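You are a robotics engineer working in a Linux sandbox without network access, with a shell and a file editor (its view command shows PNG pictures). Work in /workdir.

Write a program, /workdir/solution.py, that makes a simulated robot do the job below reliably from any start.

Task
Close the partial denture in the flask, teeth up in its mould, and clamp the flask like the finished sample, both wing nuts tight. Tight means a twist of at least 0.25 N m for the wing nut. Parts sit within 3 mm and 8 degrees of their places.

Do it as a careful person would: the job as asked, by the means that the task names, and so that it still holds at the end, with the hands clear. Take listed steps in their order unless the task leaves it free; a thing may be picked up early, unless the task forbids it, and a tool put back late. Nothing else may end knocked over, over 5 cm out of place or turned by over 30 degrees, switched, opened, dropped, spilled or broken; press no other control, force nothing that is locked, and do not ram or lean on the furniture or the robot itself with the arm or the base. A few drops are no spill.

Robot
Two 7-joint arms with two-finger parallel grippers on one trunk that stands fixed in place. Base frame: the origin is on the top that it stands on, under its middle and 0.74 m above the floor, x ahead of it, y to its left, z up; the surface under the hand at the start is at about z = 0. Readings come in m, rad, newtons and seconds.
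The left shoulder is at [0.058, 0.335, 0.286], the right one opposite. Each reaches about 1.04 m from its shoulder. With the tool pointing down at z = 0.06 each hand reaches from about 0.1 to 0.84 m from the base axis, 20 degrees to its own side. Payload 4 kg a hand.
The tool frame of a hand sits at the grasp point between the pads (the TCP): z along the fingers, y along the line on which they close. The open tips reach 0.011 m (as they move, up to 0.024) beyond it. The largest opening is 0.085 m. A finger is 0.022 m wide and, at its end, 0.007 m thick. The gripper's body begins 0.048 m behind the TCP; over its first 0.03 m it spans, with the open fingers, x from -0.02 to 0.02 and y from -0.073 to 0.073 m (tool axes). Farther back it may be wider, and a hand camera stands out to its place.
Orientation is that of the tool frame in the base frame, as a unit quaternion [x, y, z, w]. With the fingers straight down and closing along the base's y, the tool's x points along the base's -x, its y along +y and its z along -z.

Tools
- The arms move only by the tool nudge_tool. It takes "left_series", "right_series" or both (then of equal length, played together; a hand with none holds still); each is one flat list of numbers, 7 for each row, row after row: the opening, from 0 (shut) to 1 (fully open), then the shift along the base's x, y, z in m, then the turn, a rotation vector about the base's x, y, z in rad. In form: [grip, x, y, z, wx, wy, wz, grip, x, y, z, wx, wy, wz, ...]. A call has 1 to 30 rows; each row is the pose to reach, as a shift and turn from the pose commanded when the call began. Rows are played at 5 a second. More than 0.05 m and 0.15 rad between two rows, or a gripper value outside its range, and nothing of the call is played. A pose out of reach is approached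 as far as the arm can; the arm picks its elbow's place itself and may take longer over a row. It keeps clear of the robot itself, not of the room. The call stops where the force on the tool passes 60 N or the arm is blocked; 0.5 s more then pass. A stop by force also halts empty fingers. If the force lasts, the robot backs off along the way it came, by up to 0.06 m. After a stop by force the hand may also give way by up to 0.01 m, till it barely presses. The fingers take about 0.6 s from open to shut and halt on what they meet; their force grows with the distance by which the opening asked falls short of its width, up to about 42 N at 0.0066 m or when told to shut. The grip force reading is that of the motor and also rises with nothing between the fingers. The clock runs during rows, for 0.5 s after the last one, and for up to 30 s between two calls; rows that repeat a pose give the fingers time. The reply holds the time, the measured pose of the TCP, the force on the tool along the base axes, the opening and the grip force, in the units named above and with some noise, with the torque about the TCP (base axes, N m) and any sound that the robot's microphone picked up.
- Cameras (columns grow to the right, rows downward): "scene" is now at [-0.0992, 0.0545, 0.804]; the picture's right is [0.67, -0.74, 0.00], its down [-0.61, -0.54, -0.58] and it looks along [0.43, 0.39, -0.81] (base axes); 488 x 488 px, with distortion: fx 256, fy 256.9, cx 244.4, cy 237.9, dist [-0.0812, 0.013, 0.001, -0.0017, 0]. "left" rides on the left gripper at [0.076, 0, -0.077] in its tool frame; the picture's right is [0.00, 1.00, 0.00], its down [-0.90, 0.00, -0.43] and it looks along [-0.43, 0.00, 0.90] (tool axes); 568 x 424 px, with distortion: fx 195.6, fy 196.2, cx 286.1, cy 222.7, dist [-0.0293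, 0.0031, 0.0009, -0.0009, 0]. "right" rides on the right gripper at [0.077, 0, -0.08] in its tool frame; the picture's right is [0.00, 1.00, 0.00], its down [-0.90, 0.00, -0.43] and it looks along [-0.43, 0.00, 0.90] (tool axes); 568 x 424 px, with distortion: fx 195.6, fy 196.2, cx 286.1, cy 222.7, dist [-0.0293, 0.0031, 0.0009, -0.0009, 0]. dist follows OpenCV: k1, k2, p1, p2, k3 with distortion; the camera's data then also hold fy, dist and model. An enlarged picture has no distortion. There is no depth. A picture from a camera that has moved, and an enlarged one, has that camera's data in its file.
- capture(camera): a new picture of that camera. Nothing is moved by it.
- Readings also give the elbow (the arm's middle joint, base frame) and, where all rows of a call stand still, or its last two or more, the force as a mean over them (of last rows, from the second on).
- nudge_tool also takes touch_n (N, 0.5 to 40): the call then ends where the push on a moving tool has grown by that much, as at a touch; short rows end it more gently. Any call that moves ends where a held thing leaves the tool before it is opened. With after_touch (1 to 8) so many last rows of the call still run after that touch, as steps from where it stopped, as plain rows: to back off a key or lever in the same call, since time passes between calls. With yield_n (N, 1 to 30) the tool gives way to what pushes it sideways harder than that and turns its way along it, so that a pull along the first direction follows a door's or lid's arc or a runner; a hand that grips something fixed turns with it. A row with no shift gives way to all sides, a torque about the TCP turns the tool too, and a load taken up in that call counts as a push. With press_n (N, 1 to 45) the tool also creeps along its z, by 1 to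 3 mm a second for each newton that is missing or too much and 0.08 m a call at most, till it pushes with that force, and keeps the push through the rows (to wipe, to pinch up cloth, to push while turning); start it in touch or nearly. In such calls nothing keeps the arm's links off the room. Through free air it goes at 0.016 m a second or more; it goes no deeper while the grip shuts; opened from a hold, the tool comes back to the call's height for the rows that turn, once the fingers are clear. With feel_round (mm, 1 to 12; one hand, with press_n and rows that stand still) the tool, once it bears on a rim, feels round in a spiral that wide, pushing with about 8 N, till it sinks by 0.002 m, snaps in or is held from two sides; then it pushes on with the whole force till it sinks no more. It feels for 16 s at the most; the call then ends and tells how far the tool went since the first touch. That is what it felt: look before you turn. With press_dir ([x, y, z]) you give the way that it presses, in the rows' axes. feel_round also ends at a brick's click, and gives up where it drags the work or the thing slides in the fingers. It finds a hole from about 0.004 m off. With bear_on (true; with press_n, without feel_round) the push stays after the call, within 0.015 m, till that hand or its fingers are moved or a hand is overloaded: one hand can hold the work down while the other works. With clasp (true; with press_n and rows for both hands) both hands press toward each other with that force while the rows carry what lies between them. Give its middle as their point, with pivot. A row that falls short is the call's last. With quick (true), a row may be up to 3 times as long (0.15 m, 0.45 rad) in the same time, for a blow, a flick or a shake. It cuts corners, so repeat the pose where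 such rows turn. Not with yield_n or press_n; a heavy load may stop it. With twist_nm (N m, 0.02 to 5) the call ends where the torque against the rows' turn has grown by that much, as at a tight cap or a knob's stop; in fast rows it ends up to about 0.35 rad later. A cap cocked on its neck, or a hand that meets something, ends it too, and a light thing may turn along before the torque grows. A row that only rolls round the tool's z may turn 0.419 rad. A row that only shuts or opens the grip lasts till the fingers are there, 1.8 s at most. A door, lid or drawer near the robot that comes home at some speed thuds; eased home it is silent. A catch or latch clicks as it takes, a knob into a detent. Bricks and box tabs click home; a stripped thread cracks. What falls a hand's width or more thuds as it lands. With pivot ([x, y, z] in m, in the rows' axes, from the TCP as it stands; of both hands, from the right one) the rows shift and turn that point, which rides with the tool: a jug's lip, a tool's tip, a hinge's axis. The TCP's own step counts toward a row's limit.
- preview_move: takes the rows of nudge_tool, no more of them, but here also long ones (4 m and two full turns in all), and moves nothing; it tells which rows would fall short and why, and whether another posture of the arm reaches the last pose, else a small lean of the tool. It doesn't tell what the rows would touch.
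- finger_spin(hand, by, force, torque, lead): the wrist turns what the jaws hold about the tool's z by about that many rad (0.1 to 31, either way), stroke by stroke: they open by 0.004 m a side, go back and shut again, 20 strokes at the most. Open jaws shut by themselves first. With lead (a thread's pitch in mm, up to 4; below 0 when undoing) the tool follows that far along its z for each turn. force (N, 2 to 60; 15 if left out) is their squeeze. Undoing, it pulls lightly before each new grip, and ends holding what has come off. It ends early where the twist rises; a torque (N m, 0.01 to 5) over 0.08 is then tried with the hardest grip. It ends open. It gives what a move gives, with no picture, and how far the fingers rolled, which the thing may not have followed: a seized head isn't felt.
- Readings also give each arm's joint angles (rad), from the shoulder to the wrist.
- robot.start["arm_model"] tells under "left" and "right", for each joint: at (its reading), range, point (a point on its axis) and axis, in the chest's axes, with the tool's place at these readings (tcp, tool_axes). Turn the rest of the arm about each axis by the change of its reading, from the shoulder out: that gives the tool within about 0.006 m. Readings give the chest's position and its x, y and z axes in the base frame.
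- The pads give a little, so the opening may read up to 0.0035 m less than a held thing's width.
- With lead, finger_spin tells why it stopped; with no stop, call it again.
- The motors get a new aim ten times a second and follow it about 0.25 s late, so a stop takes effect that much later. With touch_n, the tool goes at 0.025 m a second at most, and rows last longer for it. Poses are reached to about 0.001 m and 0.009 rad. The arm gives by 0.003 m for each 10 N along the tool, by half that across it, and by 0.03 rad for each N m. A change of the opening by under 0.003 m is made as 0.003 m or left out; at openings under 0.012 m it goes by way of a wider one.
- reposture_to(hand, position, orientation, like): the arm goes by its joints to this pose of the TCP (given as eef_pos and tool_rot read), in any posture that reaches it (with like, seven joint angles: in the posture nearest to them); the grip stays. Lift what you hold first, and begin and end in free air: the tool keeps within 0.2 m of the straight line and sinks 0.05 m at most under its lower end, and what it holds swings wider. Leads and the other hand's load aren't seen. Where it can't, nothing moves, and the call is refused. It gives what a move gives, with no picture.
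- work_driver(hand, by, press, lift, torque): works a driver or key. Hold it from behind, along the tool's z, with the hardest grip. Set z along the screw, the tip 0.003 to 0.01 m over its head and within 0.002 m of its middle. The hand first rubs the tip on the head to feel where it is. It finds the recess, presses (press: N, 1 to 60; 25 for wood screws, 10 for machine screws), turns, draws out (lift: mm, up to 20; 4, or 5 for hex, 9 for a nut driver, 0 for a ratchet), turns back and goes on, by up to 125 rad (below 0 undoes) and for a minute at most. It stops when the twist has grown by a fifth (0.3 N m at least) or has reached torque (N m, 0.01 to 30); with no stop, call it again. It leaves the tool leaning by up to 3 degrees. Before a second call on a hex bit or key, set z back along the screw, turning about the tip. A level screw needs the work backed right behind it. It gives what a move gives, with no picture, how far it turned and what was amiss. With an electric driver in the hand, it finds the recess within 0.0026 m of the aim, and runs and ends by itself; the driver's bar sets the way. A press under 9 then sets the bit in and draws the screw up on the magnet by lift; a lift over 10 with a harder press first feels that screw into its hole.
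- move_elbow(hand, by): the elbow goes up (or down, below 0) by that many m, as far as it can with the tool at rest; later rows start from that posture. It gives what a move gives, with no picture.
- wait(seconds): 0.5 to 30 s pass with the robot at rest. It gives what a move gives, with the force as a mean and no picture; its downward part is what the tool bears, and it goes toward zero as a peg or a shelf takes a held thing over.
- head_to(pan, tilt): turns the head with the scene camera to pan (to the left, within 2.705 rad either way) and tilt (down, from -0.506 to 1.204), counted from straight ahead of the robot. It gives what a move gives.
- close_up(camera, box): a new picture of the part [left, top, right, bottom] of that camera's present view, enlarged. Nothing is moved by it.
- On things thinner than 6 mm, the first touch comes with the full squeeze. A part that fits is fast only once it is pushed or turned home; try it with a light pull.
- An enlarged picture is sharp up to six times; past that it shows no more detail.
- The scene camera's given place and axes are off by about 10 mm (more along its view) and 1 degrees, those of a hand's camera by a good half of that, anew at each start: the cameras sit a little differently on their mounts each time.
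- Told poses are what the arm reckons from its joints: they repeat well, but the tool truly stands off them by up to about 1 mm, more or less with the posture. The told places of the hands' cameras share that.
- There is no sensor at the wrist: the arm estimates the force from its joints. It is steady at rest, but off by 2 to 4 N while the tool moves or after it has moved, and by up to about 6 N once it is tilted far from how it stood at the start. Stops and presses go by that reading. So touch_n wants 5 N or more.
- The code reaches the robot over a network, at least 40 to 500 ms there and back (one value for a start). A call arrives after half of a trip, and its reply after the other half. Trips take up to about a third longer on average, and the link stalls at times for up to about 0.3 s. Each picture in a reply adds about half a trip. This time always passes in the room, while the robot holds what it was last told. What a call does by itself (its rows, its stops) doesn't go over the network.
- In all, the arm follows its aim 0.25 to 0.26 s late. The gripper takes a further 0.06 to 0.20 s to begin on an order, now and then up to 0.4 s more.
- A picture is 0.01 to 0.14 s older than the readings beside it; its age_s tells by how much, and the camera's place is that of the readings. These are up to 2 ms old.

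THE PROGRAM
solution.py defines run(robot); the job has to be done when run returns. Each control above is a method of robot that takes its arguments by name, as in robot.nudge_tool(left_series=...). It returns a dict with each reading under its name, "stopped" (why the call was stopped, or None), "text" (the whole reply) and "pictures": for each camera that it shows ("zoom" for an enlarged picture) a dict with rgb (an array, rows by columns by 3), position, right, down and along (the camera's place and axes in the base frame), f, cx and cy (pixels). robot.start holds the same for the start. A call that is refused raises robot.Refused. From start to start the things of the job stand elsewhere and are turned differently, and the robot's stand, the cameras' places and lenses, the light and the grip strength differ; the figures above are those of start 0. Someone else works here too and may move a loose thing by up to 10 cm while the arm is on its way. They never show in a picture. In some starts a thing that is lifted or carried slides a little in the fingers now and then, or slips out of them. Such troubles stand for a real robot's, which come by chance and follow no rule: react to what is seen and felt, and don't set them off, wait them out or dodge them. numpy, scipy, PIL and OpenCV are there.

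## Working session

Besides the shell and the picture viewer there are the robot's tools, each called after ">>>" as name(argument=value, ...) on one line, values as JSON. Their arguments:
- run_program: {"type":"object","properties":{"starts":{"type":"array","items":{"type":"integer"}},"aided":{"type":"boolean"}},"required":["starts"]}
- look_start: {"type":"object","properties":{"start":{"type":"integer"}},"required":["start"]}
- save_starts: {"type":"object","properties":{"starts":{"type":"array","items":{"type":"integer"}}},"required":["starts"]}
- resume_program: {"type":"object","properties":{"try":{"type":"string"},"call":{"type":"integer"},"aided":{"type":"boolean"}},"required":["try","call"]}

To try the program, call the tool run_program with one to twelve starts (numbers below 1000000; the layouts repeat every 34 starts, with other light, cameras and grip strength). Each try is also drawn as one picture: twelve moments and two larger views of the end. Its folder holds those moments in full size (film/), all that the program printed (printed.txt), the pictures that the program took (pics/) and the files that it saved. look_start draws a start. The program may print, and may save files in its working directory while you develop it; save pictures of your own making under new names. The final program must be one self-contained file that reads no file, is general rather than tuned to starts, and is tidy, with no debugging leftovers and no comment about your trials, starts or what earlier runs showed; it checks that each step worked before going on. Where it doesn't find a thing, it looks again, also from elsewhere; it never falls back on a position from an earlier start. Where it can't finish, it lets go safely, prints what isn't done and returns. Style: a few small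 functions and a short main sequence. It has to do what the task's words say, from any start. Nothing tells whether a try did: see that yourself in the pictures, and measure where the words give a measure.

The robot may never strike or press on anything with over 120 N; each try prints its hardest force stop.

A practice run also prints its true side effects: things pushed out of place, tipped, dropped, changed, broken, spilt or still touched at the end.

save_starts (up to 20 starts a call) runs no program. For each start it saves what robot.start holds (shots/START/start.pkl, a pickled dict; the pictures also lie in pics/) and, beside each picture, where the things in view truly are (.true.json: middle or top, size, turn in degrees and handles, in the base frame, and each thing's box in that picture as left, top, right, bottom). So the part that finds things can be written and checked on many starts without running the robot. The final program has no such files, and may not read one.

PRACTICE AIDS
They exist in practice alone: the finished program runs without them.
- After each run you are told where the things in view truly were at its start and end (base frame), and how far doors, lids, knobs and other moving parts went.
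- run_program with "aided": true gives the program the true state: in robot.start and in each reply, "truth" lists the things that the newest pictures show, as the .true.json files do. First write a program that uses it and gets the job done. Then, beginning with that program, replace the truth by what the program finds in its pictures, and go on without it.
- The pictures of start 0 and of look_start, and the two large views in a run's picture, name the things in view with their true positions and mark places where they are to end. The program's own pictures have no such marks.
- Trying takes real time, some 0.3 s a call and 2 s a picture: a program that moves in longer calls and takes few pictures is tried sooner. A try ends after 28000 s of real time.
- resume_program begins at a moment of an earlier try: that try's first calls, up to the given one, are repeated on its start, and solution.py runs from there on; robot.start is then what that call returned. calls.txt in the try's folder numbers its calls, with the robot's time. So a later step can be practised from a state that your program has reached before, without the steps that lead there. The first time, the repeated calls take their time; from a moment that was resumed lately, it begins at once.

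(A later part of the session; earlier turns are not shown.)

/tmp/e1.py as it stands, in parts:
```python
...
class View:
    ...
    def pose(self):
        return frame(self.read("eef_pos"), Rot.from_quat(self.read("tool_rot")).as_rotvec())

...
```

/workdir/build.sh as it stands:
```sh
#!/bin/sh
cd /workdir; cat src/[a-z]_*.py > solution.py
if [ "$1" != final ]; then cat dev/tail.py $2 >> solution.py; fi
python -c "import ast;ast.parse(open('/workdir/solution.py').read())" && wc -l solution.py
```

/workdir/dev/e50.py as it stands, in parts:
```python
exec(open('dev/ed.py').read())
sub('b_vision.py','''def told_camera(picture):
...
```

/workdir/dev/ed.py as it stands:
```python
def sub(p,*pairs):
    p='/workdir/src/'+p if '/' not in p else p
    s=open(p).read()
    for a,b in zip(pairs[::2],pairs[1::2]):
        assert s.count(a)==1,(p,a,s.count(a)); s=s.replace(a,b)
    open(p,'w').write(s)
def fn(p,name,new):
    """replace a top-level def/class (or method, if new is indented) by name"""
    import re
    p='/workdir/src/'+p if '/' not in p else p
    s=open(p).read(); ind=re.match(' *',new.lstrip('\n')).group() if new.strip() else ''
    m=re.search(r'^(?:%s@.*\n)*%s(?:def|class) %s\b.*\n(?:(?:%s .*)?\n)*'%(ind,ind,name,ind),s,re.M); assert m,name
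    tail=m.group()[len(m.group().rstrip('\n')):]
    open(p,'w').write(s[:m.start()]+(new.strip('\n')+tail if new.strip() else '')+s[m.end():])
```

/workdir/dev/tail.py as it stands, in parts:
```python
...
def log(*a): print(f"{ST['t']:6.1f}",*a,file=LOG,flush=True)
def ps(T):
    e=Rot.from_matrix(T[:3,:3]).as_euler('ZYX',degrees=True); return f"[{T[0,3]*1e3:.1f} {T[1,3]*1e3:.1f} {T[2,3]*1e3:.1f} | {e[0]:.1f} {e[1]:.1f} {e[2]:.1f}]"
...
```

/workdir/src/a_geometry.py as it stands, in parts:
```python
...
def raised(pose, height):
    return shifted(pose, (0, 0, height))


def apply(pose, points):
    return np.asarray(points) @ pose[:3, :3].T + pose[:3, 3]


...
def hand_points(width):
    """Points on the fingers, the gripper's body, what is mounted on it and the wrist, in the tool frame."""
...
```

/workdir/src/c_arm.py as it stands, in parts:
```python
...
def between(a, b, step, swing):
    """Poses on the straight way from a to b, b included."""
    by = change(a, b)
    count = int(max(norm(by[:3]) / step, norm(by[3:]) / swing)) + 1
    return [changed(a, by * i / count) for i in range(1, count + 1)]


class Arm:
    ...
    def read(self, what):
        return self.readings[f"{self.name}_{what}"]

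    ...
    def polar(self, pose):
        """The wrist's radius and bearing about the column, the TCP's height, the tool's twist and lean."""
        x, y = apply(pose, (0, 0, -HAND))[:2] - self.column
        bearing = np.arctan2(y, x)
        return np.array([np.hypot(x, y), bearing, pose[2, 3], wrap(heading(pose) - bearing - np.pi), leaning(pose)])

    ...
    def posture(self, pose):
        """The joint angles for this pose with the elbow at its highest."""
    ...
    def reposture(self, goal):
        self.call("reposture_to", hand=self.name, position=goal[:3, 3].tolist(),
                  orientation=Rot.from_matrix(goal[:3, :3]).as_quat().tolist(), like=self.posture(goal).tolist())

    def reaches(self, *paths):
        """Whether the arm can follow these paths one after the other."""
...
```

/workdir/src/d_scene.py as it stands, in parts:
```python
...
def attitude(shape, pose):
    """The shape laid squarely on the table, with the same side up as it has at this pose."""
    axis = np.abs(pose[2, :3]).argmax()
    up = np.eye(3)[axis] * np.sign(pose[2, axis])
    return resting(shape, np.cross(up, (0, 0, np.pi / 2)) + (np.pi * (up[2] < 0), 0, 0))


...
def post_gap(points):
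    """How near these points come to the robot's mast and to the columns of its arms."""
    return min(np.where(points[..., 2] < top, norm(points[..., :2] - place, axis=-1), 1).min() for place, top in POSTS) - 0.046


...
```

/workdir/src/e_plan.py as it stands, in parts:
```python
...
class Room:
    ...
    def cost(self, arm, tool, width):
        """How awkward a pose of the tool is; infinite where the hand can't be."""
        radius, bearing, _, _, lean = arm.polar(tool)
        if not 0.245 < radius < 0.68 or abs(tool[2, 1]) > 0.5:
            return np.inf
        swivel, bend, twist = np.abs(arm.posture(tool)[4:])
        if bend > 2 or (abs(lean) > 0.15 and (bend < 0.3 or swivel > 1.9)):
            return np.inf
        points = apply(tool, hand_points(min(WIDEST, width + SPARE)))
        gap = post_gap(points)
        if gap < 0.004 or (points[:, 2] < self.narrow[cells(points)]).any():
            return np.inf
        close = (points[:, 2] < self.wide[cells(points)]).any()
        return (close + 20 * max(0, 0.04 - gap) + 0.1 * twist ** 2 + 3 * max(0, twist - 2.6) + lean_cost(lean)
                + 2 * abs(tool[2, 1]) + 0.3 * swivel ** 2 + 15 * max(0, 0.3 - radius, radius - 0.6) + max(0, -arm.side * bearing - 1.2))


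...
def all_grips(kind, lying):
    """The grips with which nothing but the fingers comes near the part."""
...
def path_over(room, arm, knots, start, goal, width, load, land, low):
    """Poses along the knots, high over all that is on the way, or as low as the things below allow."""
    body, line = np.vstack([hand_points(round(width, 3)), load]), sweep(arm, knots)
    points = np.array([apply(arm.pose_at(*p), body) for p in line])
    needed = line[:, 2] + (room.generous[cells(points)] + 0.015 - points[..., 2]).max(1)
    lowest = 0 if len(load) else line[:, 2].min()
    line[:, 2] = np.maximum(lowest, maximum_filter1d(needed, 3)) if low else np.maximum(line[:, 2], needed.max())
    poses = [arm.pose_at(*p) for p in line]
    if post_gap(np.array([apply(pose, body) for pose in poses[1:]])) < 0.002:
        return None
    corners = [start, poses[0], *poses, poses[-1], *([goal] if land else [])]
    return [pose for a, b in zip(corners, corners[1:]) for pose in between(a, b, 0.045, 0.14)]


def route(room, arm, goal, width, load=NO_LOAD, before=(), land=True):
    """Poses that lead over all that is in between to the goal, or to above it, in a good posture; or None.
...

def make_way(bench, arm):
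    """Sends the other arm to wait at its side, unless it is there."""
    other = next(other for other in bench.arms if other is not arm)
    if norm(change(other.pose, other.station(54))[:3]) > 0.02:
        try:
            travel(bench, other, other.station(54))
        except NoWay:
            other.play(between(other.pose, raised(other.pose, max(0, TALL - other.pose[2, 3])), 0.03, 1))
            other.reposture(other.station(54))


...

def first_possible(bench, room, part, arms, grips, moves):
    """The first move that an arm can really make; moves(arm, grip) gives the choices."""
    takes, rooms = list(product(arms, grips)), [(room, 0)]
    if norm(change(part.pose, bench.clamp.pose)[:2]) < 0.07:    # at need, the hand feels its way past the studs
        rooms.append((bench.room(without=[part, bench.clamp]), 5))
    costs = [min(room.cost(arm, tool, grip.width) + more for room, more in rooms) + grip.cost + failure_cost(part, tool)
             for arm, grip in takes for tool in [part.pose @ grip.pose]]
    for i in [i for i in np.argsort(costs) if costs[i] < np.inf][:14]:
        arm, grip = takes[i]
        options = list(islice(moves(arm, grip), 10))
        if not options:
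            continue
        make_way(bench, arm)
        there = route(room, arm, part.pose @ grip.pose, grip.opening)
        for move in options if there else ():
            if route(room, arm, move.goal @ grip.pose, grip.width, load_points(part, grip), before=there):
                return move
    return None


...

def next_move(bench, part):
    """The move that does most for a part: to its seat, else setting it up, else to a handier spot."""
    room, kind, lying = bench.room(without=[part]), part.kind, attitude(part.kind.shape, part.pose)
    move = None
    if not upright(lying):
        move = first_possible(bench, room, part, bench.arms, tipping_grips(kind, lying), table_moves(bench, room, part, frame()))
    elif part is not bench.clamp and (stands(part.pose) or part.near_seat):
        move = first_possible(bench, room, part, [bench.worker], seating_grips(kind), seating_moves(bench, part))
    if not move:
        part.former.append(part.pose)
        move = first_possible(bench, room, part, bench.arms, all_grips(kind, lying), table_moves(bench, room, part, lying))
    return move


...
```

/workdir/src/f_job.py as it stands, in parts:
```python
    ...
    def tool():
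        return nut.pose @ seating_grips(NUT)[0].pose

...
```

```bash
cd /workdir && sed -n 1,16p runs/040_start23/log.txt | cut -c1-200; grep -n "MOVE\|PRINT\|LOST\|STATE\|  at " runs/040_start23/log.txt | sed -n 8,50p | cut -c1-200; grep -n -A12 "MOVE denture" runs/035_start23/log.txt | grep "MOVE\| at " | cut -c1-200; grep "preview:" runs/040_start23/log.txt | sed 's/.*preview: //; s/row [0-9, ]*//g; s/short by.*rad//' | sort | uniq -c | sort -rn
```

```text
  11.7   at left [266.0 612.7 329.9 | 144.0 0.0 180.0] [  1.   8.  65.  98.  -8.  79. -79.] elbow 0.7
  14.4   at right [265.5 -613.5 329.9 | -144.1 0.1 179.9] [-47.   6.   8.  96.  -1.  78. -89.] elbow 0.7
  17.4   at left [401.9 402.7 330.8 | 102.1 0.0 180.0] [ 27.   6.  44.  97.  -4.  78. -84.] elbow 0.7
  22.1 MOUNT left 0.84 [-0.5 -5.8  0.6 -3.5 -0.3 -3.1]
  26.5   at left [363.4 155.5 329.6 | 60.0 0.1 -179.9] [ 53.   6.  26.  97.  -3.  78. -86.] elbow 0.7
  30.2   at left [169.9 -2.6 329.7 | 17.8 -0.1 -179.9] [ 74.   6.   3.  96.  -0.  78. -89.] elbow 0.7
  37.8   at left [267.4 612.1 330.7 | 144.1 0.1 180.0] [  3.   9.  67.  98.  -8.  79. -79.] elbow 0.7
  39.6   at right [265.7 -613.3 329.9 | -144.1 0.1 179.9] [-47.   6.   8.  96.  -1.  78. -89.] elbow 0.7
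  43.9 MOUNT right 0.81 [  2.3   5.2  -3.3 -15.7   4.5  -1.3]
  48.2   at right [401.9 -403.2 330.0 | -102.3 -0.2 179.7] [-22.   6. -11.  96.   1.  78. -92.] elbow 0.7
  51.8   at right [363.5 -155.8 329.6 | -59.7 0.2 -179.9] [  4.   7. -29.  96.   3.  78. -93.] elbow 0.7
  55.4   at right [169.3 1.0 329.6 | -18.1 -0.3 179.8] [ 29.  10. -51.  95.   8.  79. -99.] elbow 0.7
  55.4 IDENT 42 views
  55.4     clamp [121.0 -154.6 0.0 | 65.6 0.0 0.0] err [ 1.   1.4 -0.1] yaw -0 tilt 0
  55.4     lower flask half [119.1 77.9 0.0 | -173.8 0.0 0.0] err [ 0.1  0.9 -0. ] yaw -1 tilt 0
  55.4     denture [-4.2 -266.4 0.0 | -52.1 0.0 0.0] err [ 0.8  2.6 -0.3] yaw 2 tilt 0
10:  48.2   at right [401.9 -403.2 330.0 | -102.3 -0.2 179.7] [-22.   6. -11.  96.   1.  78. -92.] elbow 0.7
11:  51.8   at right [363.5 -155.8 329.6 | -59.7 0.2 -179.9] [  4.   7. -29.  96.   3.  78. -93.] elbow 0.7
12:  55.4   at right [169.3 1.0 329.6 | -18.1 -0.3 179.8] [ 29.  10. -51.  95.   8.  79. -99.] elbow 0.7
24:  55.4 STATE 75
25:  90.0   at right [266.4 -614.0 330.3 | -143.8 0.3 179.9] [-42.   6.  14.  96.  -2.  78. -87.] elbow 0.7
26:  90.0 MOVE clamp left relay w80 r0.51 tw-30 lean-0 -> r0.39 tw-17 [336.4 84.1 0.0 | 120.0 0.0 0.0] (real 221s, previews 13)
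27: 101.3   at left [111.9 -172.9 72.6 | -114.4 0.2 -179.9] [ 76.  43. -13.  92.  12.  47.  20.] elbow 0.6
30: 113.3   at left [347.8 65.8 29.1 | -59.7 0.2 -179.4] [ 43.  37.  -0. 117.   1.  26.  16.] elbow 0.62
33: 117.5 STATE 95
34: 117.5 MOVE lower flask half left seat w56 r0.26 tw83 lean-0 -> r0.37 tw-18 [336.7 84.2 11.7 | 120.1 0.2 -0.0] (real 246s, previews 17)
35: 121.5   at left [119.8 77.7 82.0 | 5.8 0.2 179.7] [ 90.  20.  17. 139. -15.  23. -65.] elbow 0.68
40: 134.0   at left [337.0 85.3 139.6 | -59.6 -0.6 -179.9] [ 37.  21.  -5. 116.   3.  43.  16.] elbow 0.68
51: 147.1 STATE 120
54: 157.1   at left [266.0 612.1 330.0 | 143.7 0.1 179.7] [ -5.   7.  56.  98.  -6.  78. -82.] elbow 0.7
73: 157.1 PRINT Trouble: no way was found to move the denture
99: 186.2   at left [374.8 -56.9 330.1 | -140.6 0.1 -180.0] [ 40.  28. -19.  68.   9.  86.  83.] elbow 0.66
100: 199.2   at left [266.7 611.6 329.8 | 144.1 -0.1 -179.9] [ -6.   7.  55.  98.  -6.  79. -82.] elbow 0.7
101: 206.1   at right [-406.8 -508.5 330.2 | -69.1 -0.1 -179.9] [-142.   27.   29.   69.  -13.   87.  100.] elbow 0.66
102: 210.3   at right [-166.3 -776.8 330.0 | -27.1 0.1 180.0] [-108.   27.   15.   68.   -7.   86.   95.] elbow 0.66
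103: 214.6   at right [190.4 -813.8 329.9 | 15.2 0.2 179.7] [-74.  26.   1.  68.  -0.  85.  91.] elbow 0.66
104: 218.9   at right [480.9 -602.3 329.9 | 57.0 -0.1 -179.9] [-41.  27. -14.  67.   6.  86.  85.] elbow 0.66
105: 223.1   at right [554.3 -252.7 329.7 | 98.9 0.1 -179.8] [ -6.  29. -27.  67.  13.  87.  81.] elbow 0.66
106: 227.5   at right [375.4 59.2 330.0 | 141.0 0.2 179.8] [ 29.  32. -41.  67.  20.  88.  75.] elbow 0.65
109: 242.4   at right [266.7 -612.6 329.4 | -143.8 0.1 -180.0] [-27.   6.  31.  97.  -3.  78. -86.] elbow 0.7
121: 252.8 STATE 245
132: 252.8 PRINT Trouble: no way was found to move the denture
146: 281.9   at left [373.9 -57.4 330.0 | -140.6 0.1 179.8] [ 41.  28. -17.  67.   8.  86.  84.] elbow 0.66
147: 293.3   at left [265.5 612.2 330.6 | 143.6 0.1 -179.8] [ -6.   7.  55.  97.  -6.  79. -81.] elbow 0.7
148: 300.2   at right [-407.0 -509.2 329.9 | -69.4 -0.4 179.7] [-138.   28.   38.   69.  -17.   87.  104.] elbow 0.65
149: 304.4   at right [-166.8 -776.6 329.7 | -26.8 -0.0 179.9] [-103.   27.   24.   69.  -11.   86.   99.] elbow 0.66
150: 308.8   at right [191.0 -813.6 330.0 | 15.2 0.2 179.9] [-70.  26.   9.  68.  -4.  86.  93.] elbow 0.66
151: 313.1   at right [480.6 -603.2 330.3 | 56.8 0.1 -179.9] [-36.  27.  -6.  67.   3.  86.  88.] elbow 0.66
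152: 317.4   at right [555.2 -251.5 329.8 | 99.1 0.2 -179.9] [ -2.  28. -20.  67.   9.  87.  83.] elbow 0.66
153: 321.6   at right [375.4 59.1 329.7 | 141.0 0.0 -179.9] [ 33.  30. -33.  67.  16.  87.  78.] elbow 0.65
156: 336.5   at right [265.9 -612.9 329.8 | -143.8 -0.3 -180.0] [-21.   6.  37.  97.  -3.  78. -85.] elbow 0.7
168: 347.5 STATE 344
179: 347.5 PRINT Trouble: no way was found to move the denture
193: 378.8   at left [375.0 -57.9 329.5 | -140.7 -0.2 179.9] [ 41.  28. -17.  68.   8.  86.  84.] elbow 0.66
194: 390.9   at left [266.8 611.6 330.5 | 143.8 0.1 179.9] [ -6.   7.  54.  98.  -6.  78. -82.] elbow 0.7
195: 397.8   at right [-406.8 -509.2 330.0 | -68.9 0.2 179.9] [-136.   29.   40.   69.  -18.   88.  105.] elbow 0.65
196: 402.0   at right [-166.1 -776.5 329.9 | -27.1 0.2 179.8] [-101.   27.   28.   69.  -12.   87.  100.] elbow 0.66
197: 406.3   at right [190.9 -813.4 330.0 | 14.8 0.0 180.0] [-68.  26.  13.  68.  -6.  86.  94.] elbow 0.66
198: 410.6   at right [480.7 -603.1 329.5 | 57.1 0.0 180.0] [-33.  27.  -0.  68.   0.  86.  90.] elbow 0.66
66: 147.9 MOVE denture left relay w10 r0.53 tw-129 lean-20 -> r0.40 tw-8 [168.7 50.4 0.0 | 100.0 0.0 0.0] (real 213s, previews 36)
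68- 161.2   at left [-4.5 -265.1 86.0 | 126.9 20.1 -180.0] [ 82.  51. -40.  87.  62.  54.  86.] elbow 0.55
72- 174.5   at left [168.2 49.7 43.2 | -80.0 20.2 -180.0] [ 62.  40. -14. 114.  15.  48.  -6.] elbow 0.61
75: 178.7 MOVE denture left seat w10 r0.29 tw-11 lean-0 -> r0.51 tw51 [243.9 -148.6 30.3 | 161.1 0.0 0.0] (real 236s, previews 41)
76- 181.4   at left [167.8 56.0 87.3 | -79.7 -0.3 179.6] [ 54.  23. -17. 132.  14.  27.  -3.] elbow 0.68
81- 193.3   at left [238.6 -146.7 144.5 | -19.6 -0.4 -179.7] [ 71.  36.   2.  88.  -1.  57. -49.] elbow 0.63
     44 left hand would fall short: (: the arm would meet the other arm; ; another posture of the arm reaches the last pose)
     42 right hand would fall short: (: the arm would meet the other arm; ; another posture of the arm reaches the last pose)
     42 left hand would fall short: (: the arm would meet the robot's body; ; another posture of the arm reaches the last pose)
     16 right hand would fall short: (: joint 6 at its end (1 is at the shoulder); ; another posture of the arm reaches the last pose)
```

>>> look_start(start=23)

```text
t: 0.0
left_eef_pos: [0.4589, -0.0245, 0.38]
left_tool_rot: [0.0, 1.0, 0.0, 0.0]
left_wrist_force: [0.0, 0.0, 0.0]
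left_ft_torque: [0.0, 0.0, 0.0]
left_width: 0.0851
left_gripper_force: 0.2
left_joint angles: [0.625, 0.571, -0.225, 0.857, 0.122, 1.724, 2.346]
left_elbow: [0.2462, 0.202, 0.641]
right_eef_pos: [0.403, -0.4986, 0.3477]
right_tool_rot: [0.0, 1.0, 0.0, 0.001]
right_wrist_force: [0.0, 0.0, 0.0]
right_ft_torque: [0.0, 0.0, 0.0]
right_width: 0.0851
right_gripper_force: 0.1
right_joint angles: [0.014, 0.176, 0.583, 1.557, -0.098, 1.436, -2.567]
right_elbow: [0.1368, -0.335, 0.699]
chest position: [-0.0001, -0.0, 0.2857]
chest axes: [[1.0, 0.0004, 0.0], [-0.0004, 1.0, 0.0], [0.0, 0.0, 1.0]]
head pan, tilt: [-0.197, 1.201]
pictures: runs/042_start23/pics/000_scene.png, runs/042_start23/pics/000_right.png, runs/042_start23/pics/000_left.png
```

View /workdir/runs/042_start23/pics/000_scene.png

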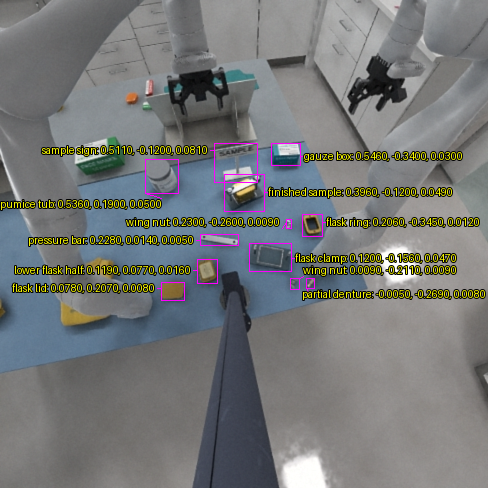

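```bash
cd /workdir && cat > dev/x_rep.py <<'E'

class Done(Exception): pass
def bring_on(bench, part):
    room, kind, lying = bench.room(without=[part]), part.kind, attitude(part.kind.shape, part.pose)
    takes=list(product(bench.arms, all_grips(kind, lying)))
    costs=[room.cost(arm, part.pose@g.pose, g.width)+g.cost for arm,g in takes]
    for i in [i for i in np.argsort(costs) if costs[i]<np.inf][:14]:
        arm,g=takes[i]; tool=part.pose@g.pose; q=arm.polar(tool)
        log('TAKE',arm.name,round(costs[i],2),f'w{g.width*1e3:.0f} r{q[0]:.2f} b{np.degrees(q[1]):.0f} tw{np.degrees(q[3]):.0f} lean{np.degrees(q[4]):.0f}',np.degrees(arm.posture(tool)).round(),round(post_gap(apply(tool,hand_points(g.opening))),3))
        make_way(bench,arm)
        for h in (0.25,0.15):
            try: arm.reposture(raised(tool,h-tool[2,3]))
            except Trouble as e: continue
            log('TAKE    at',h,np.degrees(arm.joints).round(),arm.read('elbow'),ps(arm.pose),arm.reaches(between(arm.pose,tool,.02,.1)))
    raise Done
_run2=run
def run(robot):
    try: _run2(robot)
    except Done: pass
E
./build.sh dev dev/x_rep.py; echo "040_start23 120" > dev/resume.txt
```

```text
1969 solution.py
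```

>>> resume_program(try="040_start23", call=120, aided=true)

```text
start 23: the program ran to its end; ended at 243 s after 37 calls; force stops 0; side effects: none; picture: runs/043_start23/film.png
truly, at the start (base frame, m): flask clamp middle [0.12, -0.156, 0.047], turned 66.0 degrees; lower flask half middle [0.119, 0.077, 0.016], turned -173.0 degrees; partial denture middle [-0.005, -0.269, 0.008], turned -54.0 degrees; flask ring middle [0.206, -0.345, 0.012], turned 177.0 degrees; flask lid middle [0.078, 0.207, 0.008], turned -99.0 degrees; pressure bar middle [0.228, 0.014, 0.005], turned -113.0 degrees; wing nut middle [0.23, -0.26, 0.009], turned 160.0 degrees; wing nut middle [0.009, -0.211, 0.009], turned -40.0 degrees; sample sign middle [0.511, -0.12, 0.081], turned -90.0 degrees; finished sample middle [0.396, -0.12, 0.049], turned -75.0 degrees; gauze box middle [0.546, -0.34, 0.03], turned -99.0 degrees; pumice tub middle [0.536, 0.19, 0.05], turned -70.0 degrees
truly, at the end (base frame, m): flask clamp middle [0.359, 0.066, 0.047], turned 99.0 degrees; lower flask half middle [0.359, 0.066, 0.028], turned 99.0 degrees; partial denture middle [-0.005, -0.269, 0.008], turned -54.0 degrees; flask ring middle [0.206, -0.345, 0.012], turned 177.0 degrees; flask lid middle [0.078, 0.207, 0.008], turned -99.0 degrees; pressure bar middle [0.228, 0.014, 0.005], turned -113.0 degrees; wing nut middle [0.23, -0.26, 0.009], turned 160.0 degrees; wing nut middle [0.009, -0.211, 0.009], turned -40.0 degrees; folded yellow t-shirt middle [0.148, 0.505, 0.031], turned -89.0 degrees; folded yellow t-shirt middle [0.151, 0.509, 0.01], turned -91.0 degrees; finished sample middle [0.396, -0.12, 0.049], turned -75.0 degrees
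```

```bash
cd /workdir && cut -c1-220 runs/043_start23/log.txt
```

```text
   0.0 TAKE left 1.82 w10 r0.53 b-104 tw-128 lean-20 [104.  50.   0.  89.  30.  32. 104.] 0.018
 153.5 TAKE    at 0.25 [103.  33.  -2.  74.  19.  61. 120.] [0.015, 0.1042, 0.6381] [-3.6 -267.7 250.4 | 127.9 19.9 -179.9] True
 155.0 TAKE    at 0.15 [103.  39.  -2.  83.  23.  47. 114.] [0.0051, 0.069, 0.611] [-4.3 -267.7 149.9 | 127.8 19.8 179.9] True
 155.0 TAKE right 3.83 w10 r0.29 b130 tw-2 lean-40 [130.  46.   0. 136.  -2.  38.   0.] 0.027
 156.3     reply move_elbow ['left hand out of reach, approached as far as the arm can: row 1']
 180.1 TAKE    at 0.25 [126.   9.  -5. 124.  -1.  87.  -3.] [0.027, -0.274, 0.7021] [-6.1 -263.2 250.2 | 127.6 40.2 179.8] True
 182.1 TAKE    at 0.15 [127.  23.  -3. 133.  -1.  64.  -3.] [-0.0362, -0.195, 0.6729] [-6.3 -263.3 150.0 | 127.4 40.3 179.8] True
 182.1 TAKE left 4.1 w10 r0.48 b-113 tw-119 lean-40 [113.  52.   0. 101.  82.  35.  45.] 0.027
 182.1     preview: right hand would fall short: row 4, 5, 6, 7, 8, 9, 10, 11, 12, 13, 14, 15 (row 4: the arm would meet the robot's body; short by 0.058 m and 0.157 rad; another posture of the arm reaches the last pose)
 182.1     preview: right hand would fall short: row 4, 5, 6, 7, 8, 9, 10, 11, 12, 13, 14, 15 (row 4: the arm would meet the robot's body; short by 0.077 m and 0.314 rad; another posture of the arm reaches the last pose)
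 182.1     preview: right hand would fall short: row 4, 5, 6, 7, 8, 9, 10, 11, 12, 13, 14, 15 (row 4: the arm would meet the robot's body; short by 0.058 m and 0.157 rad; another posture of the arm reaches the last pose)
 182.1     preview: right hand would fall short: row 4, 5, 6, 7, 8, 9, 10, 11, 12, 13, 14, 15 (row 4: the arm would meet the robot's body; short by 0.077 m and 0.314 rad; another posture of the arm reaches the last pose)
 183.6     reply move_elbow ['right hand out of reach, approached as far as the arm can: row 1']
 183.6     preview: right hand would fall short: row 4, 5, 6, 7, 8, 9, 10, 11, 12, 13, 14, 15 (row 4: the arm would meet the robot's body; short by 0.049 m and 0.14 rad; another posture of the arm reaches the last pose)
 183.6     preview: right hand would fall short: row 4, 5, 6, 7, 8, 9, 10, 11, 12, 13, 14, 15 (row 4: the arm would meet the robot's body; short by 0.077 m and 0.314 rad; another posture of the arm reaches the last pose)
 194.1 REFUSED reposture_to it found no way there; nothing moved
 194.1 REFUSED reposture_to it found no way there; nothing moved
 194.1 TAKE left 4.31 w10 r0.47 b-116 tw64 lean45 [ 116.   54.    0.  102.   91.   39. -146.] 0.025
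 194.1 REFUSED reposture_to it found no way there; nothing moved
 194.1 REFUSED reposture_to it found no way there; nothing moved
 194.1 TAKE right 5.77 w10 r0.31 b130 tw178 lean45 [ 130.   49.    0.  132.   -2.   44. -180.] 0.025
 208.3     preview: right hand would fall short: row 11, 12 (row 11: the arm would meet the robot's body; short by 0.003 m and 0.0 rad; another posture of the arm reaches the last pose)
 208.3 TAKE    at 0.25 [115.  14. -18. 122.   0.  89. 174.] [0.0219, -0.234, 0.6939] [-7.6 -262.8 250.0 | -51.9 -45.1 180.0] False
 210.2     preview: right hand would fall short: row 6, 7 (row 6: the arm would meet the robot's body; short by 0.007 m and 0.0 rad; another posture of the arm reaches the last pose)
 210.2 TAKE    at 0.15 [121.  28. -12. 130.   2.  67. 173.] [-0.0361, -0.156, 0.657] [-7.2 -263.1 150.2 | -51.9 -45.2 -179.9] False
 210.2 TAKE left 5.84 w10 r0.45 b-122 tw69 lean60 [ 122.   62.    0.  104.  102.   56. -165.] 0.027
 211.4     reply move_elbow ['right hand out of reach, approached as far as the arm can: row 1']
 227.1 REFUSED reposture_to it found no way there; nothing moved
 227.1 REFUSED reposture_to it found no way there; nothing moved
 227.1 TAKE right 5.98 w10 r0.36 b130 tw178 lean60 [ 130.   61.    0.  120.   -2.   60. -180.] 0.027
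 241.2     preview: right hand would fall short: row 7, 8, 9, 10, 11, 12 (row 7: the arm would meet the robot's body; short by 0.007 m and 0.0 rad; another posture of the arm reaches the last pose)
 241.2 TAKE    at 0.25 [119.  27. -14. 119.  -0.  94. 173.] [-0.027, -0.162, 0.6621] [-8.7 -261.2 250.0 | -52.3 -59.7 -180.0] False
 242.9     preview: right hand would fall short: row 2, 3, 4, 5, 6, 7 (row 2: the arm would meet the robot's body; short by 0.011 m and 0.0 rad; another posture of the arm reaches the last pose)
 242.9 TAKE    at 0.15 [121.  42. -12. 122.   2.  77. 172.] [-0.0781, -0.0879, 0.6022] [-8.6 -260.2 149.8 | -52.4 -60.0 -179.9] False
 242.9 Traceback (most recent call last):
  File "solution.py", line 1948, in run
    try: _run(spy)
         ~~~~^^^^^
  File "solution.py", line 1817, in run
    do_job(bench)
    ~~~~~~^^^^^^^
  File "solution.py", line 1807, in do_job
    repeat(bench, lambda: bring_on(bench, bench.clamp if clamp_is_awkward(bench) else part), lambda: part.seated)
    ~~~~~~^^^^^^^^^^^^^^^^^^^^^^^^^^^^^^^^^^^^^^^^^^^^^^^^^^^^^^^^^^^^^^^^^^^^^^^^^^^^^^^^^^^^^^^^^^^^^^^^^^^^^^^
  File "solution.py", line 1789, in repeat
    step()
    ~~~~^^
  File "solution.py", line 1807, in <lambda>
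    repeat(bench, lambda: bring_on(bench, bench.clamp if clamp_is_awkward(bench) else part), lambda: part.seated)
                          ~~~~~~~~^^^^^^^^^^^^^^^^^^^^^^^^^^^^^^^^^^^^^^^^^^^^^^^^^^^^^^^^^
  File "solution.py", line 1965, in bring_on
    raise Done
<run_path>.Done

 242.9 END real 198 calls 151 previews 14
```

```bash
cd /workdir && cat > dev/e51.py <<'E'
exec(open('dev/ed.py').read())
sub('e_plan.py','if gap < 0.004 or','if gap < 0 or','for pose in poses[1:]])) < 0.002:','for pose in poses[1:]])) < 0:',
'''def first_possible(bench, room, part, arms, grips, moves):
''','''def way_to(room, arm, tool, opening, afresh):
    """The route to a grip. Afresh, the arm may first go over it by its joints, to get a better posture."""
    path = route(room, arm, tool, opening)
    if afresh and not path:
        with suppress(Trouble):
            arm.reposture(raised(tool, 0.25 - tool[2, 3]))
            path = route(room, arm, tool, opening)
    return path


def first_possible(bench, part, afresh, arms, grips, moves):
''',
'''    takes, rooms = list(product(arms, grips)), [(room, 0)]
''','''    room = bench.room(without=[part])
    takes, rooms = list(product(arms, grips)), [(room, 0)]
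''',
'''        there = route(room, arm, part.pose @ grip.pose, grip.opening)
''','''        there = way_to(room, arm, part.pose @ grip.pose, grip.opening, afresh)
''',
'def next_move(bench, part):','def next_move(bench, part, afresh=False):',
'first_possible(bench, room, part, bench.arms, tipping','first_possible(bench, part, afresh, bench.arms, tipping',
'first_possible(bench, room, part, [bench.worker]','first_possible(bench, part, afresh, [bench.worker]',
'first_possible(bench, room, part, bench.arms, all_grips','first_possible(bench, part, afresh, bench.arms, all_grips',
'''            make_way(bench, arm)
        move = next_move(bench, part)
''','''            make_way(bench, arm)
        move = next_move(bench, part, afresh=True)
''')
E
python dev/e51.py; ./build.sh dev; cp -r src src_bak10
```

```text
1961 solution.py
```

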